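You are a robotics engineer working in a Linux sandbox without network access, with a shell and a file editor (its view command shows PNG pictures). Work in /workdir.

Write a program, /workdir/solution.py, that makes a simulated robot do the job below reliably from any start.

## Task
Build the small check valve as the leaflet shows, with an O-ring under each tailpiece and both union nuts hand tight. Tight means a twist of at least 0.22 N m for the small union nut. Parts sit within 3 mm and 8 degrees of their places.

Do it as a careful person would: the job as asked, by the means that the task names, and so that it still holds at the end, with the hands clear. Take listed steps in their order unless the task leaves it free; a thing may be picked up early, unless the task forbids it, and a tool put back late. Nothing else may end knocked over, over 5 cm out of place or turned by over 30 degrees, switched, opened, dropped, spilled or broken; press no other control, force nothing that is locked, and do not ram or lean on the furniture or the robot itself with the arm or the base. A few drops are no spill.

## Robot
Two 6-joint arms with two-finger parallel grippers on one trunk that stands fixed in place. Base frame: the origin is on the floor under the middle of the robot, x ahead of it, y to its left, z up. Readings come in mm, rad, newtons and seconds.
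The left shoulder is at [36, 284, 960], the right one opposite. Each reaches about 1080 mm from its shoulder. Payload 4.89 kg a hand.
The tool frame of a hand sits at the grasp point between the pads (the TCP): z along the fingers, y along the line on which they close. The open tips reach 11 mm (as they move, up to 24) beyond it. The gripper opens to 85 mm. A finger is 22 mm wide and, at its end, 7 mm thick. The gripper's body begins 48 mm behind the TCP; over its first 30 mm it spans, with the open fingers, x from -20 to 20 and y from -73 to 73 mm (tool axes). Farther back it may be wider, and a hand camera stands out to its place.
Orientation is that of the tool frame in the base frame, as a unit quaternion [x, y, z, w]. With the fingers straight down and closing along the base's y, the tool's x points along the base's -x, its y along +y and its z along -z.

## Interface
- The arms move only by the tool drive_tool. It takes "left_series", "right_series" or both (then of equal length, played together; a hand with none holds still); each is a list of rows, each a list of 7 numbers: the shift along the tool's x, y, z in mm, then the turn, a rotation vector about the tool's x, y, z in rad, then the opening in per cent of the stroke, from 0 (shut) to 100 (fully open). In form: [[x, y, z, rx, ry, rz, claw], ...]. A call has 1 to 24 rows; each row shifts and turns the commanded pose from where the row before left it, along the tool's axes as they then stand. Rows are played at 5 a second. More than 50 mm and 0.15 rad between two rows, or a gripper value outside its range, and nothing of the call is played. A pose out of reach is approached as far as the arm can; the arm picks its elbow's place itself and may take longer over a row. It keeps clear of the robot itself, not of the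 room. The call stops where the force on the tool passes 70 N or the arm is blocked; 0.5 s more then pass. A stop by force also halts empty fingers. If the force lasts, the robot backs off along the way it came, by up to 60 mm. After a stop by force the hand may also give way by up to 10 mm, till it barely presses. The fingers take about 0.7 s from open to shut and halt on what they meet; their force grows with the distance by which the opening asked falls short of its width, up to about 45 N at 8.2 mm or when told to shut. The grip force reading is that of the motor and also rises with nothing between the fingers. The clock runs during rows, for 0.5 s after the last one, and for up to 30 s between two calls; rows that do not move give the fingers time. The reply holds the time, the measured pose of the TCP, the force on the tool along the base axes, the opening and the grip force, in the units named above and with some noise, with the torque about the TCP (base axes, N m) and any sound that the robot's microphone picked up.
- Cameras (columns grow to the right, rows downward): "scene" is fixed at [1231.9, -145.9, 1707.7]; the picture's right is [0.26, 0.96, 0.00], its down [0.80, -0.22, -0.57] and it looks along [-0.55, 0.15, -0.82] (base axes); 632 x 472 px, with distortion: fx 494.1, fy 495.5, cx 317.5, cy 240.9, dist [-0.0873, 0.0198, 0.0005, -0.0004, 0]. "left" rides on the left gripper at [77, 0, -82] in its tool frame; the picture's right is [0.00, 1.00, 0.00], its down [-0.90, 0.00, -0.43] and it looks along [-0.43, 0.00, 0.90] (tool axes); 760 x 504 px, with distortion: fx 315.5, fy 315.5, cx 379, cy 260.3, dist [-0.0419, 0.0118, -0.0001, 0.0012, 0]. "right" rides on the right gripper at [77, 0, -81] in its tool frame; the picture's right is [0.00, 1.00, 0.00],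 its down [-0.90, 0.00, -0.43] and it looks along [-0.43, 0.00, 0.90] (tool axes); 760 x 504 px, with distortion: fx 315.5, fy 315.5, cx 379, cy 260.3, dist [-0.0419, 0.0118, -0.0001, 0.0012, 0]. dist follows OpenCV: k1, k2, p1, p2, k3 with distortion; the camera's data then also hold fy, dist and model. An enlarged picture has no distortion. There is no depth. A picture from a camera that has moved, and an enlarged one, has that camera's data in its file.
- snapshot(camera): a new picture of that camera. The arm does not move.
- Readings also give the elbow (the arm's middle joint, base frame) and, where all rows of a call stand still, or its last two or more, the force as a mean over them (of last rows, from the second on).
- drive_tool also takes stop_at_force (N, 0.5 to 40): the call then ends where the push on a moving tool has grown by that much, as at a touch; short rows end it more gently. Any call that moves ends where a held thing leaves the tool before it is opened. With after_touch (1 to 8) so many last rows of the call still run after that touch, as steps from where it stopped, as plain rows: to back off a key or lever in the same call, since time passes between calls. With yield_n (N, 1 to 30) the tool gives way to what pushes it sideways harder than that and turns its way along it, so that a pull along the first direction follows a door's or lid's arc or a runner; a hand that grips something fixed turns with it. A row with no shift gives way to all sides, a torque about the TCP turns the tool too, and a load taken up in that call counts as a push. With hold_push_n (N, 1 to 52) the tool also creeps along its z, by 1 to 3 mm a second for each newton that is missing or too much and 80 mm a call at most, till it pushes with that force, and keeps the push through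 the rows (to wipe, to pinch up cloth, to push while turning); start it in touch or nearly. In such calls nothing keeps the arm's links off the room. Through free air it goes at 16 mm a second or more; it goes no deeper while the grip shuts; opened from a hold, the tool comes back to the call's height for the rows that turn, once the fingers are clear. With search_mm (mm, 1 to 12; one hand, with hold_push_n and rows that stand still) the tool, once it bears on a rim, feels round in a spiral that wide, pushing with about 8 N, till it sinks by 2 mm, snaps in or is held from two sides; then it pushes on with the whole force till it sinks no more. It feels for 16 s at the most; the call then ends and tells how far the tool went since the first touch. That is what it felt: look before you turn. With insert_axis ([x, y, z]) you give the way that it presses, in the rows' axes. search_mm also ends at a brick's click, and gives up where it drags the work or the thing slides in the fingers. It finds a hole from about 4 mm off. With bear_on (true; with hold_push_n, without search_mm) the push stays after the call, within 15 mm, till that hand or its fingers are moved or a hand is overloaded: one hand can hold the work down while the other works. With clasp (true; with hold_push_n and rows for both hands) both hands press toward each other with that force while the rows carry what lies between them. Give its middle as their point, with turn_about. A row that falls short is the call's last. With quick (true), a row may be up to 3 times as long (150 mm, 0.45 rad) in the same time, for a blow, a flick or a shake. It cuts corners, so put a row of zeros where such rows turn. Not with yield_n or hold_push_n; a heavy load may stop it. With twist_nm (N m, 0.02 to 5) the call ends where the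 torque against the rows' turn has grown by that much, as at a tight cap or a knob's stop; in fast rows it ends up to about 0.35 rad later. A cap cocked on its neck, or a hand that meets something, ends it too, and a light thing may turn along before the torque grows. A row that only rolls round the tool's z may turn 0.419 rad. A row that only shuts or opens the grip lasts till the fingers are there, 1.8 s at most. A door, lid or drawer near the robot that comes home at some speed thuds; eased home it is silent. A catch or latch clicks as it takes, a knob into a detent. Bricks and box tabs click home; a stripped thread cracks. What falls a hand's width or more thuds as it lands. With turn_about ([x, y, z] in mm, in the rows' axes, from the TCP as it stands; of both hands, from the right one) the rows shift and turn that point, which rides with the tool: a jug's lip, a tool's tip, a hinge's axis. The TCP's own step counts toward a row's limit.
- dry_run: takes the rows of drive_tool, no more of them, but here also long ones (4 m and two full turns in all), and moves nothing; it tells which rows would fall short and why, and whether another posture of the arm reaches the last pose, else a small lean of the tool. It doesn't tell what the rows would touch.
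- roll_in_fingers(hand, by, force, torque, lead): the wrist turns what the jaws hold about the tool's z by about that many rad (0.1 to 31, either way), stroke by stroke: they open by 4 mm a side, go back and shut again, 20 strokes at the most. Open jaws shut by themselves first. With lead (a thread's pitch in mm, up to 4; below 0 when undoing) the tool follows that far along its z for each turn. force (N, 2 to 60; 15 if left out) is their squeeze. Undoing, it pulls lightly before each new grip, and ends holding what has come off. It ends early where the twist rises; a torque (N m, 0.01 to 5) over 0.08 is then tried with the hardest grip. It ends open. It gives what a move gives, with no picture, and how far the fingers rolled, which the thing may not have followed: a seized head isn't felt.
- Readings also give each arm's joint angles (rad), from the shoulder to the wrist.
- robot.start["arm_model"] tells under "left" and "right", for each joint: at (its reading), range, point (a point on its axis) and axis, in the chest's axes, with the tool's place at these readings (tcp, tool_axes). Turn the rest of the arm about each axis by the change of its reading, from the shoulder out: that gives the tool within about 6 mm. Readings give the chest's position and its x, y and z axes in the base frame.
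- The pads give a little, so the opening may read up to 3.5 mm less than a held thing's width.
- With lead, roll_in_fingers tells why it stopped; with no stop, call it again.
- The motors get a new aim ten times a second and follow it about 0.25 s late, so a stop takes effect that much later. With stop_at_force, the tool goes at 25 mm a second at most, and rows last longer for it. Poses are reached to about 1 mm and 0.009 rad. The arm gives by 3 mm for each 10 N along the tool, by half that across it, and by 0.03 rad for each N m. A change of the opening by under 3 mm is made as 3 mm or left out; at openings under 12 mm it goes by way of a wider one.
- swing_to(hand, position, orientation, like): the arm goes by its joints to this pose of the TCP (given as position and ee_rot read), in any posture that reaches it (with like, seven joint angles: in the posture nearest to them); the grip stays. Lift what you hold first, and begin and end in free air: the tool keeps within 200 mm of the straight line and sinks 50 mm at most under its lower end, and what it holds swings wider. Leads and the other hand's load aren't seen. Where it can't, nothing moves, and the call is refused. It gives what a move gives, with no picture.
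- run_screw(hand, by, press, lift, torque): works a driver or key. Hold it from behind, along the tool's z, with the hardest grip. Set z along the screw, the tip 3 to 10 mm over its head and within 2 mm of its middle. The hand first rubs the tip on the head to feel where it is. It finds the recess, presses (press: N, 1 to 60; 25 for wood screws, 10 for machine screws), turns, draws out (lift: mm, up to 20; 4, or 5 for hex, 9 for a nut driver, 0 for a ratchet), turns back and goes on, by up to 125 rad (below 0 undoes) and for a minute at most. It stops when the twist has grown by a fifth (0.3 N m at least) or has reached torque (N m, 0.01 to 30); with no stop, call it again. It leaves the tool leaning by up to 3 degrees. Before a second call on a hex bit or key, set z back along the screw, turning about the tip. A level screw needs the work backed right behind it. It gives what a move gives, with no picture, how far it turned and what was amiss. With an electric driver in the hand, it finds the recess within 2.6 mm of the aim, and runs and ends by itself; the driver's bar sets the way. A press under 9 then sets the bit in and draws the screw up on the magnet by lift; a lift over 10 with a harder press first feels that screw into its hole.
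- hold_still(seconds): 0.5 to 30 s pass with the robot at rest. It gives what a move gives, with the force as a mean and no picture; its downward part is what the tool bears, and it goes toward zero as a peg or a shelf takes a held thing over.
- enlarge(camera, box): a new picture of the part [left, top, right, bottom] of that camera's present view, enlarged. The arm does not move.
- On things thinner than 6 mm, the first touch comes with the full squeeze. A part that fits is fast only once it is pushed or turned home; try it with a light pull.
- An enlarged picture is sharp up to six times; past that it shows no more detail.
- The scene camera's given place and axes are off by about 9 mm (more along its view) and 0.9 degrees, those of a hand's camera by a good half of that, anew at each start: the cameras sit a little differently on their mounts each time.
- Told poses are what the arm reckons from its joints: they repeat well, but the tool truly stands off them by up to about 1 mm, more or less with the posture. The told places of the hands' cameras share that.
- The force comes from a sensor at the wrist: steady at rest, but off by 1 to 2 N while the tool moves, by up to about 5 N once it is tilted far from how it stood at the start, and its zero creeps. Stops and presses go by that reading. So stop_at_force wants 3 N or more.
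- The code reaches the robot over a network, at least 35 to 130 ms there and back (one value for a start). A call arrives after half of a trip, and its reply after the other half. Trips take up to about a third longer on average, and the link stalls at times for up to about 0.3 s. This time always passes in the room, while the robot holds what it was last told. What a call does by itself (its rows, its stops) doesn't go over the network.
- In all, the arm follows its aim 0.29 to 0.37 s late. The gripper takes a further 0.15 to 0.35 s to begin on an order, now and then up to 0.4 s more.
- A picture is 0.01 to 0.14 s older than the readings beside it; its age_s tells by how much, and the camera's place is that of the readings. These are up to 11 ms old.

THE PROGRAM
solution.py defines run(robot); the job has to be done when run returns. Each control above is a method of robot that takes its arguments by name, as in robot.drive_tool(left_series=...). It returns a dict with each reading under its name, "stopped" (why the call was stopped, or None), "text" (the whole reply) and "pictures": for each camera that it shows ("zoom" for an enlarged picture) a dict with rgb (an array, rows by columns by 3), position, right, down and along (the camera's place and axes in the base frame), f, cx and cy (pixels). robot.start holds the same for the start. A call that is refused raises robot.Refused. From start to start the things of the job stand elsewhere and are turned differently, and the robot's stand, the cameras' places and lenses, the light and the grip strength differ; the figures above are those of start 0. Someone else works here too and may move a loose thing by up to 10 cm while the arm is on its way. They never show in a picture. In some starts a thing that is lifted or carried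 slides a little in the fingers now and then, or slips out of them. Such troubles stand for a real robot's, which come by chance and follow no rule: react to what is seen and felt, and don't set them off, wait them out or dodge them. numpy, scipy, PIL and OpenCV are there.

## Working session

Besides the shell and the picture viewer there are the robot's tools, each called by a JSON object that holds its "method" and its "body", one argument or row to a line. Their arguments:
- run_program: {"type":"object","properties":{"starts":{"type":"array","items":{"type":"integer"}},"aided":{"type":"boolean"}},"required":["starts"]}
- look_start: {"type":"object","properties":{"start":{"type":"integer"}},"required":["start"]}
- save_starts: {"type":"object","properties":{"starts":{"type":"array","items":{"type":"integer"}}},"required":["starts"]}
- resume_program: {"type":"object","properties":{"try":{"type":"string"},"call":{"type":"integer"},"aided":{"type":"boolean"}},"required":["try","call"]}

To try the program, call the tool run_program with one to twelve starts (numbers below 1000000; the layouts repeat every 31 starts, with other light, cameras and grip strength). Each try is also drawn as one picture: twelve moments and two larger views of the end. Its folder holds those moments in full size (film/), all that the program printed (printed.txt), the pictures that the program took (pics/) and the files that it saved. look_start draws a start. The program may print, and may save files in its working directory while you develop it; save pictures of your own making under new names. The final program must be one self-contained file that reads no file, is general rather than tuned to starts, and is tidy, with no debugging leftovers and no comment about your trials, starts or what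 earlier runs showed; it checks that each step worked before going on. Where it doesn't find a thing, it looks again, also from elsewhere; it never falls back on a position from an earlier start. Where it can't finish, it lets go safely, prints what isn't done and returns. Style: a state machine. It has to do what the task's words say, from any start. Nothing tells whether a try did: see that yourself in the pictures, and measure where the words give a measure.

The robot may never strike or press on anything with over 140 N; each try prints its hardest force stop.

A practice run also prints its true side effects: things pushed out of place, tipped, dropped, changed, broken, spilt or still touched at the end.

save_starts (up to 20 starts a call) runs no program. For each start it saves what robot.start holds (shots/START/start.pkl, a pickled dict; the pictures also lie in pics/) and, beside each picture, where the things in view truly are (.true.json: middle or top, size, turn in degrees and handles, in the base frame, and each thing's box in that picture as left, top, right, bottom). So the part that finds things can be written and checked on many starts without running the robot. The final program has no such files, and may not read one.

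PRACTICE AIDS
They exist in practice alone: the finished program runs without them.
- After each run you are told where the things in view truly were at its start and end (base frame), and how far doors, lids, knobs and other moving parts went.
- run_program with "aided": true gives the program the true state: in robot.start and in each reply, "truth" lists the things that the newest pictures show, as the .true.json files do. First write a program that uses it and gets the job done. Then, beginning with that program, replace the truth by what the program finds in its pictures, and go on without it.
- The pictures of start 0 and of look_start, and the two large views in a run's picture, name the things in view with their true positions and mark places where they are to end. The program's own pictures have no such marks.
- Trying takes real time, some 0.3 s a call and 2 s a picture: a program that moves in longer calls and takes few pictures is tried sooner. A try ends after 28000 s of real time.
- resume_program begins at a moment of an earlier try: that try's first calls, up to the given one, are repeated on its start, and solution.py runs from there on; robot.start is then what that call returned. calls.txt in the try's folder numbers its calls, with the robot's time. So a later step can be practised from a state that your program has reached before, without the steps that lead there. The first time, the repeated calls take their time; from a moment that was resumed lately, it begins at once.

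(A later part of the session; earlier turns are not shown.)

```bash
cd /workdir; cat dev/p5_*.py dev/p6_*.py
```

```text
# ---------------------------------------------------------------- the survey: finding everything in wide pictures

def refine_board(board, views):
    """Draws the outline of the mat, and then the far edges of the board too, onto those of the pictures."""
    def rectangle(half, height):
        corners = np.c_[half * ((1, 1), (-1, 1), (-1, -1), (1, -1), (1, 1)), np.full(5, height)]
        sides = list(itertools.pairwise(corners))
        return (np.concatenate([np.linspace(a, b, 32)[1:-1] for a, b in sides]),
                np.repeat([unit(b - a) for a, b in sides], 30, 0))

    def moved(x):
        return Pose(board.p + x[:3], rot(UP * x[3] / 200) @ board.R)

    mat, plywood = (*rectangle(MAT_HALF, MAT_THICKNESS), darkness), (*rectangle(BOARD_HALF, 0), warmth)
    for reach, outlines in ((16, [mat]), (8, [mat]), (5, [mat, plywood]), (3, [mat, plywood]), (2, [mat, plywood])):
        slopes, misses = [], []
        for view, (points, ways, tint) in itertools.product(views, outlines):
            far = ((points - board.local(view.camera.p)) * np.cross(ways, UP)).sum(1) > 0
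            used = view.shows(board.at(points)) & (far | (tint is darkness))
            if used.any():
                pixels = view.project(board.at(points[used]))
                normals = unit(view.project(board.at((points + ways)[used])) - pixels)[:, ::-1] * (-1, 1)
                misses.append(view.nearest_edges(pixels, normals, reach, tint)[0])
                shifts = [view.project(moved(x).at(points[used])) - pixels for x in np.eye(4)]
                swell = np.tile([tint is darkness, tint is warmth], (len(pixels), 1))
                slopes.append(np.c_[(np.array(shifts) * normals).sum(2).T, swell])
        slopes, misses = np.concatenate(slopes), np.concatenate(misses)
        board = moved(least_squares(lambda x: slopes @ x - misses, np.zeros(6), loss="cauchy", f_scale=reach / 4).x)
    return board


class Sheet:
    """A picture laid flat on a level grid over the work place. Places are in the board's frame."""
    CELL, LEVEL, TILE = 1.5, 10.0, 40
    LOW, COUNT = vec(-450, -270), (640, 440)

    def __init__(self, view, board):
        points = board.at(self.places(np.dstack(np.meshgrid(*map(np.arange, self.COUNT))), self.LEVEL))
        self.eye = board.local(view.camera.p)
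        shown = cv2.erode(view.shows(points[2::4, 2::4]).astype(np.float32), np.ones((3, 3)))
        self.shown = cv2.resize(shown, self.COUNT)
        self.image = view.colours(view.project(points))
        self._maps = {}

    @classmethod
    def places(cls, cells, heights):
        return np.concatenate([cls.LOW + cls.CELL * cells, np.broadcast_to(heights, cells.shape[:-1])[..., None]], -1)

    def cells(self, points):
        """Where the points show on the sheet, as column + j * row."""
        flat = self.eye + (points - self.eye) * (self.LEVEL - self.eye[2]) / (points[..., 2:] - self.eye[2])
        return (flat[..., :2] - self.LOW) @ (1, 1j) / self.CELL

    def edges(self, tint):
        """Edge directions as complex numbers, as long as the edge is clear; doubled angles without a tint."""
        if tint not in self._maps:
            image = tint(self.image) if tint else self.image
            slopes = (cv2.Sobel(image, -1, 1, 0) + 1j * cv2.Sobel(image, -1, 0, 1)) / 8
            ways = -slopes if tint else (slopes ** 2).sum(2)
            ways *= self.shown / (abs(ways) + (6 if tint else 16))
            real, imaginary = (cv2.GaussianBlur(part.astype(np.float32), (0, 0), 0.6) for part in (ways.real, ways.imag))
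            self._maps[tint] = (real + 1j * imaginary).astype(np.complex64)
        return self._maps[tint]

    def raised(self, image, height, back=False):
        """An image on this sheet as it lies on the grid at another height, or the other way round."""
        origin, step = self.cells(self.places(vec((0, 0), (1, 1)), height))
        scale, origin = (step - origin).real, origin * image.shape[1] / self.COUNT[0]
        flags = cv2.INTER_LINEAR | (0 if back else cv2.WARP_INVERSE_MAP)
        return cv2.warpAffine(image, vec((scale, 0, origin.real), (0, scale, origin.imag)), image.shape[1::-1], flags=flags)

    def coloured(self, colour):
        if colour not in self._maps:
            self._maps[colour] = has_colour(self.image, colour) * self.shown
        return self._maps[colour]

    def agreement(self, shape, pose, steps):
        """Whether the part shows, and how well edges and colour agree with it, for a square of shifts by whole cells."""
        def gather(image, spots):
            columns, rows = (np.clip(np.round(each).astype(int) - steps // 2, 0, count - steps)
                             for each, count in zip((spots.real, spots.imag), self.COUNT))
            return sliding_window_view(image, (steps, steps))[rows, columns]

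        points, ways, outs = shape.sketch(pose.local(self.eye))
        cells, along, inside = self.cells(pose.at([points, points + 0.1 * ways, points - 1.5 * unit(outs)]))
        shown = gather(self.shown, cells[::5]).mean(0)
        if not shown.any():
            return np.zeros((3, steps, steps))
        normals = 1j * (along - cells) / abs(along - cells)
        normals = normals * np.sign((normals.conj() * (cells - inside)).real) if shape.tint else normals ** 2
        edges = np.einsum("i,ijk", normals.conj().astype(np.complex64), gather(self.edges(shape.tint), cells)).real
        colour = gather(self.coloured(shape.colour), inside[::3]).mean(0)
        if shape.clear:
            outside = cells + 3 * normals
            colour = np.maximum(colour - gather(self.coloured(shape.colour), outside[::3]).mean(0), 0)
        return shown, edges / len(points), colour


def relief(groups):
    """Points of the edges on which both hands' sheets agree, and agree better than elsewhere on their sight lines."""
    sheets, heights, volume = sum(groups, []), np.arange(-12, 135, 3.0), []
    layers = {sheet: np.dstack([sheet.edges(darkness).real, sheet.edges(darkness).imag, sheet.shown]) for sheet in sheets}
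    for height in heights:
        left, right = (sum(sheet.raised(layers[sheet], height) for sheet in group) for group in groups)
        pairs = left * right
        agreement = (pairs[..., 0] + pairs[..., 1]) / np.maximum(pairs[..., 2], 3)
        volume.append(cv2.GaussianBlur(agreement, (0, 0), 2)[::2, ::2] - height / 3000)
    votes = np.zeros_like(volume)
    for sheet in sheets:
        best = np.max([sheet.raised(layer, height, back=True) for layer, height in zip(volume, heights)], 0)
        votes += [layer > 0.93 * sheet.raised(best, height) for layer, height in zip(volume, heights)]
    levels, rows, columns = np.nonzero((votes >= len(sheets) - 1) & (np.array(volume) > 0.08))
    return Sheet.places(2 * np.c_[columns, rows], heights[levels])


def leaning(angle, count):
    return [np.cos(angle) * UP + np.sin(angle) * heading(2 * np.pi * k / count) for k in range(count)]


class Survey:
    """Wide pictures of the work place from both hands, and the search for parts in them."""

    def __init__(self, bench, groups):
        boards = [refine_board(bench.board, group) for group in groups]
        between = boards[0].toward(boards[1], 0.5)
        self.bench, bench.board = bench, between.shifted(UP * (bench.board.p[2] - between.p[2]))
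        sheets = [[Sheet(view, board) for view in group] for group, board in zip(groups, boards)]
        self.sheets, self.relief = sum(sheets, []), relief(sheets)
        self.relief = self.relief[(abs(self.relief[:, :2] - (30, 50)) < (420, 250)).all(1)]
        self.rise = bench.board.p[2] + self.relief[:, 2] - bench.floor(bench.board.at(self.relief), 4)

    def clutter(self):
        """Points of what stands up from the floor. Stray ones are left out, the more strictly on the board's side."""
        points = self.relief[self.rise > 8]
        neighbours = KDTree(points).query_ball_point(points, 20, return_length=True)
        return self.bench.board.at(points[neighbours >= np.where(points[:, 1] > BOARD_HALF[1] + 5, 10, 60)])

    def merit(self, shape, pose, steps):
        """Moves the pose (board's frame) by up to half that many cells to where it suits best. Gives (merit, pose)."""
        shown, edges, colour = np.sum([sheet.agreement(shape, pose, steps) for sheet in self.sheets], 0)
        merits = (edges / np.maximum(shown, 2.5) + 0.15) * np.sqrt(colour / np.maximum(shown, 2.5))
        row, column = np.unravel_index(merits.argmax(), merits.shape)
        return merits.max(), pose.shifted(Sheet.CELL * vec(column - steps // 2, row - steps // 2, 0))

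    def polish(self, shape, pose):
        pose = self.merit(shape, pose, 12)[1]
        turns = vec(-5, 0, 5) * DEG if abs(pose.z[2]) < 0.5 else [0]
        return max((self.merit(shape, pose.turned(rot(UP * turn), pose.at(shape.middle)), 6) for turn in turns), key=first)

    def bonus(self, thing, pose):
        """What the white parts fitted to a thing add to its merit at this pose."""
        caps = [part for part in thing.fitted if part.kind in CAPS]
        return sum(max(0, self.merit(part.shape, pose * part.pose, 6)[0] / part.kind.merit - 0.5) for part in caps) / 2

    def tiles(self, shape):
        """Middles of the squares in which this part may lie, by its colour or by edges above the floor."""
        if shape.colour in ("purple", "orange"):
            votes = sum(sheet.raised(sheet.coloured(shape.colour), 15) for sheet in self.sheets)
            spots = Sheet.places(np.argwhere(votes > 1.9)[:, ::-1], 0)
        else:
            spots = self.relief[self.rise > min(shape.height - 8, 5)]
        size = Sheet.TILE * Sheet.CELL
        squares, counts = np.unique(np.concatenate([(spots[:, :2] + shift) // size for shift in (-8, 8)]), axis=0,
                                    return_counts=True)
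        middles = np.c_[(squares + 0.5) * size, 0 * counts][counts > 3]
        return middles[(abs(middles[:, :2] - (30, 50)) < (430, 260)).all(1)]

    def candidates(self, thing, axes, count=6):
        """The best places, well apart, for the part resting with one of these axes: (merit, pose)."""
        shape, board, found, best = thing.shape, self.bench.board, [], []
        for middle in self.tiles(shape):
            inside, near = (self.bench.floor(board.at(middle), margin) >= board.p[2] for margin in (-45, 45))
            floors = {-BOARD_THICKNESS: not inside, 0.5: near, STAND_HEIGHT: near and shape.height < STAND_HEIGHT}
            for axis, floor in itertools.product(axes, filter(floors.get, floors)):
                on_edge = 0.1 < abs(axis[2]) < 0.99
                if not on_edge or (near and floor < 0):
                    pose = on_axis(middle - axis * shape.height / 2, axis)
                    pose = pose.shifted(UP * (floor - pose.at(thing.hull)[:, 2].min()))
                    found.append(self.merit(shape, pose, Sheet.TILE))
        found = [self.polish(shape, pose) for _, pose in sorted(found, key=first)[-40:]]
        found = [(merit + self.bonus(thing, pose), pose) for merit, pose in found]
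        for merit, pose in sorted(found, key=first, reverse=True):
            if all(norm((board * pose).at(shape.middle) - other.at(shape.middle)) > 18 for _, other in best):
                best.append((merit, board * pose))
        return best[:count]


# ---------------------------------------------------------------- the parts of the job

@dataclass(frozen=True, eq=False)
class Kind:
    """A sort of part: how it looks, how it is held and how it goes onto the valve."""
    name: str
    shape: Shape
    merit: float            # of a true sighting in the survey
    share: float            # the least share of its edges that a close look must find
    hold: float             # height on the part at which the pads take it
    depth: float            # how far the fingertips reach past that point
    width: float            # the opening at which the pads meet it
    wide: float             # the opening before and after
    shut: float = 0.0       # the opening asked for to hold it
    wall: float = 0.0       # how far off its axis it is held
    seat: float = 0.0       # height of its foot over the valve's mouth when it is in place
    entry: tuple = ()       # lowest and highest such height at which it may be let go
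    press: tuple = ()       # the opening with which it is pressed home, and the forces to try
    face: tuple = ()        # (radius, height) of a circle on it that shows its colour when it is in place
    ends: tuple = ()        # (radius, height) of the circles on its foot and on its head, the bore first

    @property
    def flat(self):
        return self.shape.height < 6

    def fills(self, opening):
        """Whether fingers that have shut to this opening can be holding the part."""
        return (self.shut or self.width - 2) - 2 < opening < 2 * self.shape.radius + 6


BODY_OUTLINE = [(10.5, 0), (19.8, 0), (19.8, 3), (21, 4.5), (21, 12.5), (19.8, 14), (19.8, 17.5, 0.9), (18.3, 17.5, 0.3),
                (18.3, 22, 0.3), (24, 22, 2), (24, 82, 2), (18.3, 82, 0.3), (18.3, 86.5, 0.3), (19.8, 86.5, 0.9),
                (19.8, 90), (21, 91.5), (21, 99.5), (19.8, 101), (19.8, 104), (15.6, 104), (15.6, 21, 0.3),
                (14.4, 21, 0.3), (14.4, 22), (10.5, 22)]
INLET, OUTLET = ([bore, (16.05, 0), (19.83, 0), (20.27, -0.6)] for bore in ((15.67, -0.65), (10.5, 0)))
INLET_UP = Kind("body", Shape("purple", BODY_OUTLINE, tint=purpleness, clear=True),
                merit=0.45, share=0.2, hold=70, depth=12, width=48.6, wide=64, ends=(OUTLET, INLET))
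OUTLET_UP = replace(INLET_UP, ends=(INLET, OUTLET),
                    shape=Shape("purple", [(r, 104 - z, *fillet) for r, z, *fillet in BODY_OUTLINE[::-1]], tint=purpleness,
                                clear=True))
CAGE = Kind("cage", Shape("grey", band(10.45, 13.92, 0, 5.5), band(6.95, 13.92, 24, 27), band(12.05, 13.92, 45, 50)),
            merit=0.58, share=0.4, hold=44, depth=6, width=28, wide=42, seat=-82, entry=(-35, -20),
            face=(13, 50), ends=([(10.45, 0), (13.92, 0)], [(12.05, 0), (13.92, 0)]))
BALL = Kind("ball", Shape("orange", [(0, 0), (11.5, 0, 11.5), (11.5, 23, 11.5), (0, 23)], tint=redness, sphere=True),
            merit=0.72, share=0.5, hold=11.5, depth=3.5, width=23, wide=38, seat=-57.3, entry=(-6.5, 0),
            face=(4, 22.3))
SEAL = Kind("seat seal", Shape("black", band(9.46, 13.92, 0, 5.3, 1.3), tint=darkness),
            merit=0.82, share=0.5, hold=2.65, depth=2.15, width=27.8, wide=38, shut=23.5, seat=-32, entry=(-2, 2),
            face=(11.7, 5.3))
CARRIER = Kind("carrier", Shape("white", [(10.55, 0), (14.3, 0), (15.22, 1.3), (15.22, 26.85), (10.55, 26.85)]),
               merit=0.93, share=0.55, hold=22, depth=6, width=30.5, wide=44, seat=-26.6, entry=(-14, -7),
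               face=(13, 26.85), press=(0, (25, 38, 50)))
O_RING = Kind("O-ring", Shape("black", band(16.7, 19.32, 0, 2.62, 1.31), tint=darkness),
              merit=0.74, share=0.5, hold=1.31, depth=2.6, width=5.5, wide=12, wall=16, seat=-1.5, entry=(0.5, 5),
              face=(18, 1.5), press=(28, (15, 25, 36)))
TAILPIECE = Kind("tailpiece", Shape("white", [(10.5, 0), (20, 0), (20, 4.7), (17, 4.7), (17, 27), (13.9, 27), (13.5, 7),
                                              (10.5, 7)]),
                 merit=0.77, share=0.55, hold=17, depth=7, width=34.6, wide=52, seat=0, entry=(-3, 3),
                 face=(18.6, 4.7))
NUT = Kind("union nut", Shape("white", [(22, 0), (25, 0), (25, 24, 2.4), (17.95, 24), (17.95, 19.2), (22, 19.2)]),
           merit=0.8, share=0.55, hold=13, depth=8, width=51.8, wide=64, seat=-3.7, entry=(-7, -1.5),
           face=(21, 24))
INSIDE, CAPS = [CAGE, BALL, SEAL, CARRIER], [TAILPIECE, NUT]
LEAFLET = INSIDE + 2 * [O_RING, *CAPS]
THREAD_LEAD, NUT_HOME, TIGHT = 3.0, -13.7, 0.22


@dataclass(eq=False)
class Thing:
    """A part, or the valve with what is fitted to it. While it is held, its pose is in the tool's frame."""
    kind: Kind
    pose: Pose = None
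    fitted: list = field(default_factory=list)

    @property
    def shape(self):
        return self.kind.shape

    @property
    def figure(self):
        """The shape by which it is measured."""
        return self.shape

    @property
    def hull(self):
        return np.concatenate([self.shape.hull] + [part.points for part in self.fitted])

    @property
    def points(self):
        return self.pose.at(self.hull)

    @property
    def middle(self):
        return self.pose.at(self.shape.middle)

    @property
    def tilt(self):
        return angle_between(self.pose.z, UP)


@functools.cache
def assembly(body, caps):
    """The shape of the body with these caps on it, each as (kind, height of its foot, 1 or -1 for the way it points)."""
    outlines = [[(r, height + way * z, *fillet) for r, z, *fillet in kind.shape.outlines[0][::way]] for kind, height, way in caps]
    return Shape("white", *body.shape.outlines, *outlines) if caps else body.shape


class Valve(Thing):
    """The body with its parts. Its z points to the end that is being worked on, the mouth."""

    @property
    def figure(self):
        caps = [part for part in self.fitted if part.kind in CAPS]
        return assembly(self.kind, tuple((cap.kind, round(cap.pose.p[2], 1), round(cap.pose.z[2])) for cap in caps))

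    @property
    def mouth(self):
        return self.pose.shifted(self.pose.z * self.shape.height)

    def attach(self, kind, height):
        self.fitted.append(Thing(kind, on_axis((self.shape.height + height) * UP, UP)))

    def cap(self):
        """The tailpiece or nut that is uppermost on the mouth, if there is one."""
        return next((part for part in reversed(self.fitted) if part.kind in CAPS and part.pose.z[2] > 0), None)

    def change_ends(self):
        flip = self.shape.flip
        self.kind, self.pose = OUTLET_UP if self.kind is INLET_UP else INLET_UP, self.pose * flip
        for part in self.fitted:
            part.pose = flip * part.pose


class Missing(Setback):
    """A part is not where it was thought to be."""

    def __init__(self, thing):
        super().__init__(f"no {thing.kind.name} is at {thing.middle.round()}")
        self.kind, self.place = thing.kind, thing.middle


def grasps(kind):
    """Tool poses in the part's frame that take hold of it, each with its lean from the part's axis and its drawback."""
    leans = np.outer((1, -1), (8, 15, 25, 35, 45, 52, 60, 75, 90, 120, 135)).ravel()
    holds = [(1, 0), (0.55, 0), (0.55, 0.2), (1, 0.2), (1, -0.2)]
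    for lean, (depth, shift) in itertools.product(np.r_[0, [] if kind.flat else leans] * DEG, holds):
        if shift and (abs(lean) < 40 * DEG or kind is BALL):
            continue
        height = (kind.hold - kind.shape.middle[2]) * np.cos(lean) + shift * kind.shape.height * abs(np.sin(lean))
        for turn in np.arange(24) * 15 * DEG:
            R = rot(UP * turn) @ rot(Y * lean) @ tool_down(0 * UP, 0).R
            point = kind.shape.middle + height * UP + R[:, 2] * (depth * kind.depth - fingertip(kind.width))
            yield abs(lean), 14 * (1 - depth) + 60 * abs(shift), Pose(point, R)
```

```bash
cd /workdir; cat dev/p7_*.py
```

```text
# ---------------------------------------------------------------- looking closely, picking up and putting down

DIRECT_LEAN = 16 * DEG


def calibrate(bench, arm):
    """Finds how the camera really sits on the hand, from several views of the O-rings. Gives the board's shift."""
    stands = bench.board.at(RING_STANDS + STAND_HEIGHT * UP)
    middle, side, seen = stands.mean(0), 1.4 * arm.outward, []
    for azimuth, slant, distance in ((0, 25, 330), (-side, 25, 235), (0, 49, 260), (0, -8, 250), (side, 25, 235), (0, 26, 168)):
        pose = arm.aiming(middle, azimuth, slant * DEG, distance)
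        if arm.chain.reach(pose) is not None:
            bench.travel(arm, pose)
            arm.rest(1)
            view = arm.look(middle, 72)
            for index, stand in enumerate(stands):
                share, ring = locate(O_RING.shape, view, on_axis(stand, UP), 14, range(-21, 22, 7), firmness=(0.003, 1e3))
                if share > 0.6:
                    seen.append((view.tool, view.camera.local(ring.p), index))

    def mount(x):
        return CAMERA_MOUNT * Pose(x[:3], rot(x[3:6] / 200))

    def misses(x):
        rings, rows = stands + x[6:].reshape(2, 3), [0.01 * x]
        for tool, sighting, index in seen:
            miss = (tool * mount(x)).local(rings[index]) - sighting
            rows.append(miss - 0.6 * unit(sighting) * (miss @ unit(sighting)))
        return np.concatenate(rows)

    best = least_squares(misses, np.zeros(12), loss="soft_l1", f_scale=0.3)
    if len(seen) < 6 or best.fun[12:].std() > 0.4:
        raise Setback(f"the {arm.side} camera does not see the O-rings well enough")
    arm.mount = mount(best.x)
    return np.median([(tool * arm.mount).at(sighting) - stands[index] for tool, sighting, index in seen], axis=0)


def two_views(bench, arm, thing, point, radius, slant, distance, bias=0.0):
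    """Enlarged pictures of the surroundings of a point on the thing, from two sides."""
    facing = arm.facing(point)
    way = np.sign(wrapped(arm.yaw - facing)) or 1
    taken = bench.viewpoint(arm, point, round_about(facing + way), slant, distance, bias, thing)
    views = [arm.look(point, radius)]
    others = [azimuth for azimuth in round_about(taken - 2 * way) if abs(wrapped(azimuth - taken)) > 0.6]
    bench.viewpoint(arm, point, others, slant, distance, bias, thing)
    return views + [arm.look(point, radius)]


def inspect(bench, arm, thing):
    """Measures a loose part from near by, and makes sure of its kind and of which end is which."""
    shape = thing.shape
    views = two_views(bench, arm, thing, thing.middle, shape.size / 2 + 12, 27 * DEG, 230)
    guesses = [thing.pose]
    if 0.1 < thing.tilt < 1:
        guesses.append(thing.pose.turned(turn_onto(thing.pose.z, UP), thing.middle))
    found = [measure(shape, views, guess, 10) for guess in guesses]
    if thing.kind in (CARRIER, TAILPIECE, NUT):
        share, pose = measure(shape, views, max(found, key=first)[1] * shape.flip, 3)
        found.append((share - 0.08 * np.sign(-pose.z[2]), pose))
    share, pose = max(found, key=first)
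    if share < thing.kind.share:
        raise Missing(thing)
    thing.pose = pose
    bench.add(thing)
    if thing.kind.ends and not thing.fitted:
        tell_ends(bench, arm, thing)


def tell_ends(bench, arm, thing):
    """Looks into the end that shows best, and turns the pose round if that end has the other one's bore."""
    toward = 2 * UP - heading(arm.facing(thing.middle))
    ends = thing.pose * Pose(0 * UP, thing.shape.flip.R), thing.pose.shifted(thing.shape.height * thing.pose.z)
    index, lying = int(ends[1].z @ toward > 0), abs(thing.pose.z[2]) < 0.5

    def face(end):
        azimuths = round_about(bearing(-end.z), count=4) if lying else round_about(arm.yaw)
        bench.viewpoint(arm, end.p, azimuths, (40 if lying else 20) * DEG, 210, target=thing)
        return end

    try:
        end = face(ends[index])
    except Setback:
        if not lying:
            raise
        index = 1 - index
        end = face(ends[index])
    view = arm.look(end.p, 28)
    merits = [find_circles([view], circles[:1], end, 3)[0] for circles in thing.kind.ends]
    if max(merits) < 0.5:
        raise Missing(thing)
    if np.argmax(merits) != index:
        thing.pose = thing.pose * thing.shape.flip


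def shows_colour(kind, views, pose):
    """The share of the part's upper face that has its colour, if it lay at this pose."""
    radius, height = kind.face
    points = pose.at(np.array([radius * heading(turn) + height * UP for turn in np.arange(48) * np.pi / 24]))
    colours = np.concatenate([view.colours(view.project(points))[view.shows(points)] for view in views])
    right = has_colour(colours, kind.shape.colour)
    if kind.shape.colour in ("grey", "black"):
        right &= (purpleness(colours) < 35) & ~has_colour(colours, "orange")
    return right.sum() / max(len(right), 12)


def find_at_seat(kind, views, seat):
    """Looks for the part at and about its seat. Gives its pose, or None, and whether that is in place.

    What goes inside may still hang high or aslant: the carrier only comes flush once all under it is home.
    """
    if kind is O_RING and shows_colour(kind, views, seat) > 0.8:
        return seat, True
    shape, best = kind.shape, (0, None)
    heights, rise, tilt = ((0, 8, 16), 19, 28 * DEG) if kind in INSIDE else ((0, -5, -10), 3, 8 * DEG)
    guesses = [seat.shifted(height * UP) for height in heights]
    guesses += [seat.shifted(2 * UP).turned(turn_onto(UP, axis), seat.p) for axis in leaning(18 * DEG, 8)]
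    for share, pose in (measure(shape, views, guess, 6) for guess in guesses):
        if share > 0.9 * kind.share and shows_colour(kind, views, pose) > 0.6:
            miss = pose.at(shape.middle) - seat.at(shape.middle)
            if kind is not O_RING and norm(miss[:2]) < 3 and miss[2] < rise and angle_between(pose.z, UP) < tilt:
                return pose, True
            best = max(best, (share, pose), key=first)
    return best[1], False


def stand_off(tool, thing, width):
    """How far back from its hold the hand is well clear of the part."""
    return fingertip(width) - tool.local(thing.points)[:, 2].min() + 22


def upright_frame(bench, thing):
    """The part's frame, turned about its axis to line up with the board or, if the part leans, with the slope."""
    return Pose(thing.pose.p, axes_from(thing.pose.z, bench.board.R[:, 0] if abs(thing.pose.z[2]) > 0.998 else UP))


def plan_pinch(bench, arm, ring):
    """The best hold on a ring's wall. Where the wall stands free, a leaning hand reaches farther past it."""
    kind, frame, tip = ring.kind, upright_frame(bench, ring), fingertip(ring.kind.wide)
    obstacles, under = bench.obstacles(arm, [ring]), np.r_[bench.points([ring]), bench.crosses()]
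    facing, options = heading(arm.facing(ring.middle)), []
    for turn, lean in itertools.product(np.arange(24) * 15 * DEG, vec(0, 10, -10, 20, -20) * DEG):
        R = frame.R @ rot(UP * turn) @ rot(X * np.pi * (frame.z[2] > 0))
        tool = Pose(ring.middle + kind.wall * R[:, 1], R @ rot(X * lean))
        tool = tool.shifted(-tip * tool.z)
        x, y, z = tool.local(under).T
        swept = (abs(x) < 12.5) & (abs(y) < kind.wide / 2 + 7)
        depth = min(kind.depth, (z[swept] - tip).min(initial=9), bench.hand_headroom(tool, kind.wide))
        tilt = angle_between(tool.z, -UP) / DEG
        if depth > -0.5 and tilt < 60:
            cost = 12 * (kind.depth - depth) + 0.2 * (abs(lean) / DEG + tilt) + 2 * tool.R[:, 0] @ facing
            options.append((cost, abs(lean), tool.shifted(depth * tool.z)))
    for cost, lean, tool in sorted(options, key=first):
        if bench.access(arm, tool.shifted(-6 * tool.z), kind.wide, 25, obstacles) > 2:
            return cost, lean, tool
    return np.inf, None, None


def plan_grasp(bench, arm, thing):
    """The best hold that this arm can take: along the part's axis if it can, with room. Gives (cost, lean, pose)."""
    if thing.kind.wall:
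        return plan_pinch(bench, arm, thing)
    kind, frame, own, foot = thing.kind, upright_frame(bench, thing), dots(thing.points), thing.hull[:, 2].min()
    obstacles, facing, options = bench.obstacles(arm, [thing]), heading(arm.facing(thing.middle)), []
    for lean, drawback, grasp in grasps(kind):
        tool = frame * grasp
        tilt = angle_between(tool.z, -UP) / DEG
        askew = 40 * abs(tool.R[2, 1])
        lowest = min(grasp.at(hand_corners(kind.width))[:, 2].min(), grasp.at(-242 * UP)[2] - 75)
        awkward = 50 * (lowest < foot + 1 and not kind.flat) + 2 * max(0, tilt - 40)
        if tilt < 75:
            options.append((lean / DEG + drawback + awkward + askew + 2 * tool.R[:, 0] @ facing, lean, tool))
    best = (np.inf, None, None)
    for cost, lean, tool in sorted(options, key=first):
        if cost >= best[0]:
            break
        if hand_gap(tool, kind.wide, own) < 1.5 or (bench.hand_headroom(tool, kind.width) < 1.2 and not kind.flat):
            continue
        room = bench.access(arm, tool, kind.wide, stand_off(tool, thing, kind.wide), obstacles)
        if room > 2:
            best = min(best, (cost + 2.5 * max(0, 14 - room), lean, tool), key=first)
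    return best


def sight(arm, shape, guess):
    """The pose of a part between or just before the fingers, or None if it does not show there."""
    share, pose = locate(shape, arm.look(guess.at(shape.middle), shape.size / 2 + 8), guess, 7)
    return on_axis(pose.p, pose.z) if share > 0.4 else None


def measure_hold(arm):
    """Measures how the part sits in the fingers, and the valve by its cap. Tells whether it is there."""
    thing = arm.held
    if isinstance(thing, Valve):
        cap = thing.cap()
        seen = cap and thing.pose.z[2] < -0.7 and sight(arm, cap.shape, arm.pose * thing.pose * cap.pose)
        if seen:
            thing.pose = arm.pose.inverse() * seen * cap.pose.inverse()
        return True
    squash = np.diag([1, min(1, arm.width / thing.kind.width) if thing.kind.shut else 1, 1])
    seen = sight(arm, thing.shape, arm.pose * thing.pose.turned(squash, thing.middle))
    if seen:
        thing.pose = arm.pose.inverse() * seen
    return bool(seen)


def check_hold(arm):
    """Makes sure that the part is still in the fingers, and how it sits there."""
    kind = arm.held.kind
    gripped = kind.fills(arm.width)
    if not (gripped and measure_hold(arm)):
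        if kind.shut or not gripped:
            arm.held = None
        raise Setback(f"the {kind.name} does not sit properly in the fingers")


def take_hold(bench, arm, thing, shut):
    """Shuts the fingers on the part at its known place."""
    arm.grip(shut)
    if not thing.kind.fills(arm.width):
        raise Missing(thing)
    bench.things = [each for each in bench.things if each is not thing]
    arm.held, thing.pose = thing, arm.pose.inverse() * thing.pose


def hand_over(giver, taker):
    """Shuts the taker's fingers on what the giver holds, so that the giver may let go."""
    thing = giver.held
    taker.grip(0)
    if not thing.kind.fills(taker.width):
        raise Setback(f"the {taker.side} hand has no hold of the {thing.kind.name}")
    giver.held, taker.held, thing.pose = None, thing, taker.pose.inverse() * giver.pose * thing.pose


def pick(bench, arm, thing):
    """Picks up a part that has just been measured. Gives the lean of the hold."""
    kind, shape = thing.kind, thing.shape
    _, lean, tool = plan_grasp(bench, arm, thing)
    if tool is None:
        raise Setback(f"the {arm.side} hand cannot get at the {kind.name}")
    back = stand_off(tool, thing, kind.wide)
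    bench.travel(arm, tool.shifted(-back * tool.z))
    arm.rest(1)
    share, seen = locate(shape, arm.look(thing.middle, shape.size / 2 + 8), thing.pose, 4, firmness=(1, 10))
    if share < 0.5 * kind.share or norm(seen.at(shape.middle) - thing.middle) > 3 + shape.size / 25:
        raise Missing(thing)
    arm.move(tool.shifted((16 - back) * tool.z), speed=60, exact=True)
    on_floor = kind.flat and bench.hand_headroom(tool, kind.wide) < 2
    deeper = 3 if on_floor else 1 if kind.wall else 0
    touched = arm.feel(tool.shifted(deeper * tool.z), 10 if deeper else 20, 3 if kind.flat else 7)
    if touched and (tool.p - arm.pose.p) @ tool.z > 2.5:
        raise Setback(f"the fingers met something on their way to the {kind.name}")
    if on_floor and kind.wall:
        arm.push(15, 4)
        arm.opening = 0
        arm.push(15, 7)
        arm.ease(15)
    elif touched and not kind.wall:
        arm.move(arm.pose.shifted(-0.4 * tool.z))
    take_hold(bench, arm, thing, kind.shut)
    arm.move(arm.pose.shifted(35 * UP), speed=60)
    check_hold(arm)
    return lean


def resting_places(bench, thing):
    """Flat places on the board, the roomiest and handiest first; for the valve, those on the mat."""
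    local = np.mgrid[-190:191:10, -70:71:10, 0:1].reshape(3, -1).T
    on_mat = (abs(local[:, :2]) < MAT_HALF - 23).all(1)
    off_mat = (abs(local[:, :2]) > MAT_HALF + thing.shape.radius + 3).any(1)
    places, others = bench.board.at(local), bench.points([thing])
    room = (cdist(places[:, :2], others[:, :2]) - 0.4 * (others[:, 2] - bench.board.p[2])).min(1)
    left, right = (norm((places - arm.chain.base)[:, :2]) - Arm.REACH + 20 for arm in bench.arms)
    needed = left if isinstance(thing, Valve) else np.minimum(left, right)
    merit = np.minimum(room, 90) - 0.4 * (np.maximum(left, 0) + np.maximum(right, 0)) - 200 * (needed > 12)
    merit += 100 * on_mat * isinstance(thing, Valve) - 0.02 * norm(local)
    chosen = []
    for index in np.argsort(-merit):
        if (on_mat[index] or off_mat[index]) and all(norm(places[index] - place) > 18 for place in chosen):
            chosen.append(places[index])
    return chosen[:25]


def plan_rest(bench, arm):
    """The tool's pose that stands the held part on a free place, or else lays it there."""
    thing, obstacles = arm.held, bench.obstacles(arm)
    places = resting_places(bench, thing)
    for pitches, wanted in itertools.product(((0,), (np.pi / 2, -np.pi / 2)), (12, 4)):
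        for place, pitch in itertools.product(places, pitches):
            for yaw in round_about(arm.facing(place) + np.pi * (pitch > 0)):
                tool = arm.placing(0 * UP, yaw, pitch)
                tool = tool.shifted(place - tool.at(thing.middle))
                tool = tool.shifted(UP * (0.2 - bench.headroom(tool.at(thing.points))))
                if tool.z[2] > -0.2 or bench.hand_headroom(tool, arm.width) < 1 and not thing.kind.flat:
                    continue
                back = stand_off(Pose(0 * UP, np.eye(3)), thing, thing.kind.wide)
                if (sphere_gap(dots(tool.at(thing.points[::3])), obstacles) > wanted
                        and bench.access(arm, tool, thing.kind.wide, back, obstacles) > wanted):
                    return tool
    raise Setback(f"there is no place to put the {thing.kind.name} down")


def let_go(arm):
    """Opens the fingers and draws them back off the part. Gives the part."""
    thing, arm.held = arm.held, None
    thing.pose = arm.pose * thing.pose
    arm.grip(thing.kind.wide)
    arm.move(arm.pose.shifted(-stand_off(arm.pose, thing, arm.width) * arm.pose.z), speed=80)
    return thing


def put_down(bench, arm):
    """Sets the held part down, allowing for how it has shifted in the fingers on the way."""
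    tool, planned = plan_rest(bench, arm), arm.held.pose
    bench.travel(arm, tool.shifted(25 * UP))
    measure_hold(arm)
    R = turn_onto(arm.held.pose.z, planned.z)
    tool = tool * Pose(planned.p - R @ arm.held.pose.p, R)
    arm.move(tool.shifted(20 * UP))
    arm.feel(tool.shifted(-8 * UP), 10, 4)
    bench.add(let_go(arm))


def free_hand(bench, arm):
    """Puts down whatever the hand holds, at worst right where it is; else opens the hand and backs away."""
    if arm.held and arm.held.kind.fills(arm.width):
        arm.follow([arm.pose.shifted(35 * UP)], 60)
        try:
            put_down(bench, arm)
        except Setback:
            arm.feel(arm.pose.shifted(-400 * UP), 25, 5)
    if not arm.parked:
        arm.held = None
        arm.grip(arm.width + 14)
        arm.follow([arm.pose.shifted(-60 * arm.pose.z)], 80)
    for _ in range(3):
        try:
            return bench.park(arm)
        except Setback:
            arm.follow([arm.pose.shifted(70 * UP)], 80)
```

```bash
cd /workdir; cat dev/p8_*.py
```

```text
# ---------------------------------------------------------------- the job

class State(Enum):
    CALIBRATE = auto()
    SURVEY = auto()
    STAND = auto()
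    FETCH = auto()
    INSERT = auto()
    CHECK = auto()
    PRESS = auto()
    SCREW = auto()
    TIGHTEN = auto()
    TURN_OVER = auto()
    RECOVER = auto()
    FINISH = auto()
    DONE = auto()


STATION, INWARD = vec(620, 40, 980), heading(40 * DEG)      # where the holder takes the valve, and from which side
LYING = leaning(np.pi / 2, 24)


def resting_axes(kind):
    """The ways in which a part usually rests, and those in which it may after a fall."""
    if kind.ends:
        return [UP] + LYING[:12], [-UP] + LYING[12:] + leaning(20 * DEG, 8) + leaning(78 * DEG, 16)
    if kind is BALL:
        return [UP], []
    return ([UP], leaning(15 * DEG, 8)) if kind.flat else ([UP] + leaning(22 * DEG, 8), [-UP] + LYING)


def over_nut(nut, arm):
    """The pose, next to the arm's present one, in which the fingers take the nut along its axis."""
    return Pose(nut.at((NUT.hold - NUT.depth + fingertip(NUT.width)) * UP), axes_from(-nut.z, arm.pose.R[:, 0]))


def overlap(one, other):
    """Whether either thing's middle lies inside the other."""
    def inside(thing, point):
        local, heights = thing.pose.local(point), thing.hull[:, 2]
        return norm(local[:2]) < thing.shape.radius + 6 and heights.min() - 12 < local[2] < heights.max() + 12
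    return inside(one, other.middle) or inside(other, one.middle)


class Job:
    """Builds the valve. Each state has a method of its name, which does that step and gives the next state."""
    PATIENCE, STEP_LIMIT = 4, 28

    def __init__(self, robot):
        readings = dict(robot.start)
        self.arms = [Arm(robot, side, readings, readings["arm_model"][side]) for side in ("left", "right")]
        self.worker, self.holder = self.arms    # the left hand turns the nuts, the right one holds against it
        self.bench = None
        self.calibrated = False
        self.valve = Valve(INLET_UP)
        self.todo = list(LEAFLET)
        self.offered = False        # the next part has been over the mouth, and so may be in its place
        self.surveyed = False       # nothing has been moved since the last survey
        self.doubts = []
        self.setbacks = self.steps = 0

    def step(self, state):
        self.steps += 1
        try:
            if self.steps > self.STEP_LIMIT and state is not State.FINISH:
                return State.FINISH
            return getattr(self, state.name.lower())()
        except (Setback, self.worker.robot.Refused) as trouble:
            print(f"{state.name.lower()}: {trouble}")
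            if isinstance(trouble, Missing):
                self.doubts.append(trouble)
            self.setbacks += 1
            return State.DONE if state is State.FINISH else State.RECOVER if self.setbacks <= self.PATIENCE else State.FINISH

    def advance(self, state):
        """Counts the next part as fitted, and goes on to that state."""
        self.todo.pop(0)
        self.offered, self.setbacks, self.steps = False, 0, 0
        return state

    # ---- finding things

    def calibrate(self):
        _, board = find_board([arm.look() for arm in self.arms])
        self.bench = bench = self.bench or Bench(board, self.arms)
        shifts = []
        for arm in (self.holder, self.worker):
            bench.make_way_for(arm)
            shifts.append(calibrate(bench, arm))
        bench.board = bench.board.shifted(np.mean(shifts, axis=0))
        self.calibrated = True
        return State.SURVEY

    def survey(self):
        bench, groups = self.bench, []
        turn, shift = ((0, 0), (0.35, -40), (-0.35, 40))[self.setbacks % 3]
        for arm in sorted(self.arms, key=lambda each: each.parked):
            bench.make_way_for(arm)
            arm.grip(STROKE)
            groups.append([])
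            for x in (-170, 30, 230):
                azimuths = round_about(-arm.outward * (np.pi / 2 + turn))
                bench.viewpoint(arm, bench.board.at((x, 50 + shift, 0)), azimuths, 18 * DEG, 340)
                groups[-1].append(arm.look())
        survey = Survey(bench, groups)
        bench.things, bench.clutter = [], survey.clutter()
        for thing in reversed(self.identify(survey)):
            bench.add(thing)
        if self.valve not in bench.things:
            raise Setback("the valve's body is not in sight")
        self.surveyed = True
        return State.STAND

    def identify(self, survey):
        """Shares out the survey's sightings among the valve and the parts still to be fitted, the clearest first."""
        things, sightings, found = [self.valve] + [Thing(kind) for kind in self.todo], [], {}
        for stage in range(2):
            for kind, thing in {thing.kind: thing for thing in things if found.get(thing, 0) < 0.8}.items():
                for merit, pose in survey.candidates(thing, resting_axes(kind)[stage]):
                    doubts = sum(each.kind is kind and norm(each.place - pose.at(kind.shape.middle)) < kind.shape.size / 3 for each in self.doubts)
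                    sightings.append((merit / kind.merit * 0.7 ** doubts * 0.92 ** stage, kind, pose))
            found = {}
            for merit, kind, pose in sorted(sightings, key=first, reverse=True):
                thing = next((each for each in things if each.kind is kind and each not in found), None)
                if thing and merit > 0.45:
                    thing.pose = pose
                    if not any(overlap(thing, other) for other in found):
                        found[thing] = merit
        return list(found)

    def arm_for(self, thing):
        """Chooses the arm that takes the thing best and opens its hand."""
        def cost(arm):
            relay = thing is not self.valve and not arm.reaches(self.valve.mouth.p)
            return plan_grasp(self.bench, arm, thing)[0] + 25 * relay + 4 * arm.parked + arm.distance(thing.middle) / 100

        arm = min(self.arms, key=cost)
        self.bench.make_way_for(arm)
        arm.grip(thing.kind.wide)
        return arm

    def arm_at_valve(self):
        """The arm that is out already, if it reaches the valve, else the worker."""
        arm = next((each for each in self.arms if not each.parked and each.reaches(self.valve.mouth.p)), self.worker)
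        self.bench.make_way_for(arm)
        return arm

    def examine(self, thing):
        """Measures the thing with the arm that takes it best, and gives that arm."""
        for _ in range(2):
            arm = self.arm_for(thing)
            inspect(self.bench, arm, thing)
            if thing is self.valve and self.stands_well() or plan_grasp(self.bench, arm, thing)[2]:
                break
        return arm

    def look_at_top(self, arm, slant):
        valve = self.valve
        above = 12 * bool(valve.cap())
        load = max(0, arm.held.points[:, 2].max() - 24) if arm.held else 0
        return two_views(self.bench, arm, valve, valve.mouth.at(above * UP), 30 + above / 2, slant, 180 + above + load,
                         11 * DEG * bool(arm.held))

    def find_top(self, arm, slant=18 * DEG):
        """Measures where the standing valve is, by its mouth or by what caps it. Gives the pictures."""
        valve, cap, views = self.valve, self.valve.cap(), self.look_at_top(arm, slant)
        if cap:
            share, pose = measure(cap.shape, views, valve.pose * cap.pose, 8)
            if share < cap.kind.share:
                raise Missing(valve)
            valve.pose = valve.pose.shifted((pose.p - valve.pose.p) * (1, 1, 0))
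            cap.pose = valve.pose.inverse() * pose
        else:
            merit, mouth = find_circles(views, valve.kind.ends[1], valve.mouth, 7)
            if merit < 0.5:
                raise Missing(valve)
            valve.pose = valve.pose.shifted(mouth.p - valve.mouth.p)
        return views

    # ---- the steps

    def stand(self):
        """Sees to it that the valve stands on the mat with the right end up."""
        bench, valve = self.bench, self.valve
        if not (valve.fitted and self.stands_well()):
            arm = self.examine(valve)
            if not self.stands_well():
                pick(bench, arm, valve)
                put_down(bench, arm)
                return State.STAND
        valve.pose = on_axis(valve.middle - valve.shape.middle, UP)
        valve.pose = valve.pose.shifted(UP * (0.5 - bench.headroom(valve.points)))
        if self.offered:
            return State.CHECK
        if valve.fitted:
            self.find_top(self.arm_at_valve())
        return State.FETCH if self.todo else State.FINISH

    def stands_well(self):
        valve = self.valve
        on_mat = (abs(self.bench.board.local(valve.middle)[:2]) < MAT_HALF - 19).all()
        return on_mat and valve.tilt < 12 * DEG and self.worker.reaches(valve.middle)

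    def fetch(self):
        """Picks up the next part; if it cannot go onto the valve as it is held, stands it on a better place first."""
        bench, kind = self.bench, self.todo[0]
        thing = next((each for each in bench.things if each.kind is kind), None)
        if not thing:
            raise Setback(f"no {kind.name} is in sight")
        arm = self.examine(thing)
        lean = pick(bench, arm, thing)
        self.surveyed = False
        if (lean <= DIRECT_LEAN or kind.wall) and arm.reaches(self.valve.mouth.p):
            return State.INSERT
        put_down(bench, arm)
        return State.FETCH

    def insert(self):
        """Lowers the held part into or onto the mouth, feeling for contact, and lets go if it went deep enough."""
        bench, valve, kind = self.bench, self.valve, self.todo[0]
        arm = next(each for each in self.arms if each.held)
        lowest, highest = kind.entry
        for _ in range(2):
            self.find_top(arm)
            mouth = valve.mouth.p
            top = mouth + UP * (valve.points[:, 2].max() - mouth[2])
            obstacles = bench.obstacles(arm, [valve])
            yaw = max(round_about(arm.yaw),
                      key=lambda yaw: min(15, bench.access(arm, arm.placing(mouth + lowest * UP, yaw), kind.wide, 80, obstacles)))
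            self.offered = True
            bench.travel(arm, arm.placing(top + 20 * UP, yaw))
            check_hold(arm)
            arm.move(arm.placing(top + 4 * UP, yaw), speed=40, exact=True)
            arm.heard = ""
            arm.feel(arm.placing(mouth + lowest * UP, yaw), 3 if kind.flat else 6, 3 if kind.flat else 4)
            if ((arm.pose * arm.held.pose).p - mouth)[2] < highest:
                self.expect_in_place()
                if kind.wall:
                    arm.move(arm.pose.shifted(UP * (0.5 if kind.fills(arm.width) else 4)))
                let_go(arm)
                return State.CHECK
            arm.move(arm.placing(top + 25 * UP, yaw), speed=40)
            check_hold(arm)
        raise Setback(f"the {kind.name} does not go onto the valve")

    def check(self):
        """Looks whether the part that was let go, or has slipped out, lies in its place."""
        valve, kind, arm = self.valve, self.todo[0], self.arm_at_valve()
        self.expect_in_place()
        views = self.look_at_top(arm, 22 * DEG) if kind in CAPS else self.find_top(arm, 9 * DEG)
        seat = valve.mouth.shifted(kind.seat * UP)
        pose, in_place = find_at_seat(kind, views, seat)
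        if in_place:
            valve.fitted[-1].pose = valve.pose.inverse() * (on_axis(pose.p, UP) if kind in CAPS else seat)
            return State.PRESS if kind.press else State.SCREW if kind is NUT else self.advance(State.FETCH)
        if pose and (kind not in INSIDE or pose.at(kind.hold * UP)[2] > valve.mouth.p[2] + kind.depth):
            self.bench.add(Thing(kind, pose))
        elif not self.surveyed:
            raise Setback(f"the {kind.name} is not in its place")
        valve.fitted.pop()
        return State.FETCH

    def expect_in_place(self):
        if len(self.valve.fitted) + len(self.todo) == len(LEAFLET):
            self.valve.attach(self.todo[0], self.todo[0].seat)

    def press(self):
        """Presses a push fit home with the fingertips, no harder than it takes to make it snap."""
        valve, kind = self.valve, self.todo[0]
        arm = self.arm_at_valve()
        opening, forces = kind.press
        tips = valve.mouth.p + fingertip(opening) * UP
        arm.grip(opening)
        self.bench.travel(arm, tool_down(tips + 35 * UP, arm.facing(tips)))
        arm.move(tool_down(tips + 24 * UP, arm.facing(tips)), speed=60, exact=True)
        arm.feel(arm.aim.shifted(-28 * UP), 10, 4)
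        for force in forces:
            arm.push(force, 8)
            if "snap" in arm.heard:
                break
        arm.ease(force)
        arm.move(arm.pose.shifted(8 * UP))
        arm.feel(arm.pose.shifted(-20 * UP), 6, 4)
        height = (arm.pose.p - tips)[2]
        arm.move(arm.pose.shifted(35 * UP))
        if height > 1.8:
            raise Setback(f"the {kind.name} stands {height:.1f} mm proud")
        return self.advance(State.FETCH)

    def face_nut(self, guess):
        """Sets the open fingers squarely round the nut, with the wrist wound back for a full stroke. Gives its pose."""
        arm = self.worker
        arm.grip(NUT.wide)
        arm.move(over_nut(guess, arm), speed=60)
        arm.roll(arm.wrist_room(-1))
        nut = sight(arm, NUT.shape, guess)
        if not nut or angle_between(nut.z, UP) > 20 * DEG:
            raise Setback("the nut is not between the fingers")
        if angle_between(nut.z, UP) < 2 * DEG:
            nut = on_axis(nut.at(NUT.shape.middle) - NUT.shape.middle, UP)
        arm.move(over_nut(nut, arm), speed=30, exact=True)
        return nut

    def screw(self):
        """Runs the nut most of the way down while a push keeps the valve from turning on the mat."""
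        arm, valve = self.worker, self.valve
        self.bench.make_way_for(arm)
        arm.grip(NUT.wide)
        nut = valve.pose * valve.cap().pose
        self.bench.travel(arm, tool_down(nut.p + 75 * UP, arm.facing(nut.p)))
        for _ in range(8):
            nut = self.face_nut(nut)
            height = (nut.p - valve.mouth.p)[2]
            valve.pose = valve.pose.shifted((nut.p - valve.pose.p) * (1, 1, 0))
            valve.cap().pose = on_axis((valve.shape.height + height) * UP, UP)
            if height < NUT_HOME + THREAD_LEAD + 0.5:
                return State.TIGHTEN
            arm.grip(0)
            arm.push(20, 3)
            angle = arm.wrist_room(1)
            arm.roll(angle, hold_push_n=20)
            arm.ease(20)
            nut = nut.shifted(-UP * THREAD_LEAD * angle / (2 * np.pi))
        raise Setback("the nut does not run down its thread")

    def tighten(self):
        """Lifts the valve by its nut into the other hand, which holds the barrel while the nut is turned tight."""
        bench, valve, worker, holder = self.bench, self.valve, self.worker, self.holder
        cap = valve.cap()
        take_hold(bench, worker, valve, 0)
        worker.move(worker.pose.shifted(40 * UP), speed=50)
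        foot, yaw = STATION - valve.shape.middle, worker.facing(STATION)
        bench.travel(worker, worker.placing(foot, yaw))
        side = Pose(STATION - 6 * INWARD, axes_from(INWARD, -UP))
        holder.grip(75)
        bench.travel(holder, side.shifted(-70 * side.z))
        check_hold(worker)
        worker.move(worker.placing(foot, yaw), speed=30, exact=True)
        holder.move(side, speed=50, exact=True)
        hand_over(worker, holder)
        for _ in range(4):
            nut = self.face_nut(holder.pose * valve.pose * cap.pose)
            valve.pose = holder.pose.inverse() * nut * cap.pose.inverse()
            twist = self.turn_nut()
            check_hold(holder)
            if twist:
                print(f"nut tight at {twist:.2f} N m")
                cap.pose = on_axis((valve.shape.height + NUT_HOME) * UP, UP)
                valve.change_ends()
                return self.advance(State.TURN_OVER)
        raise Setback("the nut does not come tight")

    def turn_nut(self):
        """One stroke: briskly while the nut runs free, then in small steps. Gives the twist, if it came tight."""
        arm = self.worker
        zero = arm.moment[2]
        arm.grip(0)
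        if abs(arm.width - NUT.width) > 3:
            raise Setback("the nut is not in the fingers")
        twists = []
        while arm.wrist_room(1, 2.95) > 0.05:
            if arm.wrist_room(1) > 0.5 and (not twists or len(twists) > 6 and max(twists[-3:]) < TIGHT / 2):
                arm.roll(arm.wrist_room(1) - 0.3, 0.12, THREAD_LEAD, twist_nm=TIGHT / 2)
                twists = []
            arm.roll(0.04, lead=THREAD_LEAD, pause=2)
            twists.append(arm.moment[2] - zero)
            if len(twists) > 1 and min(twists[-2:]) > TIGHT and np.mean(twists[-2:]) > 1.5 * TIGHT:
                return max(twists)
            if twists[-1] > 2.3 * TIGHT:
                return twists[-1]
        return None

    def turn_over(self):
        """The holder rolls the valve over; the other hand takes its upper end and stands it on the mat again."""
        bench, valve, worker, holder = self.bench, self.valve, self.worker, self.holder
        worker.grip(70)
        worker.move(worker.pose.shifted(110 * UP))
        holder.roll(holder.wrist_room(-1, 2.97), 0.2)
        body, cap = holder.pose * valve.pose, valve.cap()
        tips = cap.pose.p[2] + NUT.hold - NUT.depth if cap else 70
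        grasp = Pose((tips + fingertip(50)) * UP, body.R.T @ axes_from(-body.z, holder.pose.z))
        bench.travel(worker, (body * grasp).shifted(65 * body.z))
        check_hold(holder)
        if cap:
            seen = sight(worker, cap.shape, body * cap.pose)
            if not seen:
                raise Setback("the valve's upper end is not in sight")
            body = body.turned(turn_onto(body.z, seen.z), body.at(cap.pose.p)).shifted(seen.p - body.at(cap.pose.p))
        else:
            mouth = body.shifted(valve.shape.height * body.z)
            merit, seen = find_circles([worker.look(mouth.p, 34)], valve.kind.ends[1], mouth, 9)
            body = body.shifted((seen.p - mouth.p) * (merit > 0.6))
        worker.move((body * grasp).shifted(60 * body.z), speed=50)
        if worker.feel(body * grasp, 25, 10):
            raise Setback("the fingers met something on their way to the valve")
        valve.pose = holder.pose.inverse() * body
        hand_over(holder, worker)
        holder.grip(80)
        holder.move(holder.pose.shifted(-90 * holder.pose.z))
        bench.park(holder)
        check_hold(worker)
        put_down(bench, worker)
        self.surveyed = False
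        return State.STAND

    def recover(self):
        for arm in sorted(self.arms, key=lambda each: bool(each.held)):
            free_hand(self.bench, arm)
        return State.SURVEY if self.calibrated else State.CALIBRATE

    def finish(self):
        if self.todo:
            print("not done:", ", ".join(kind.name for kind in self.todo))
        self.recover()
        return State.DONE


def run(robot):
    job, state = Job(robot), State.CALIBRATE
    while state is not State.DONE:
        state = job.step(state)
```

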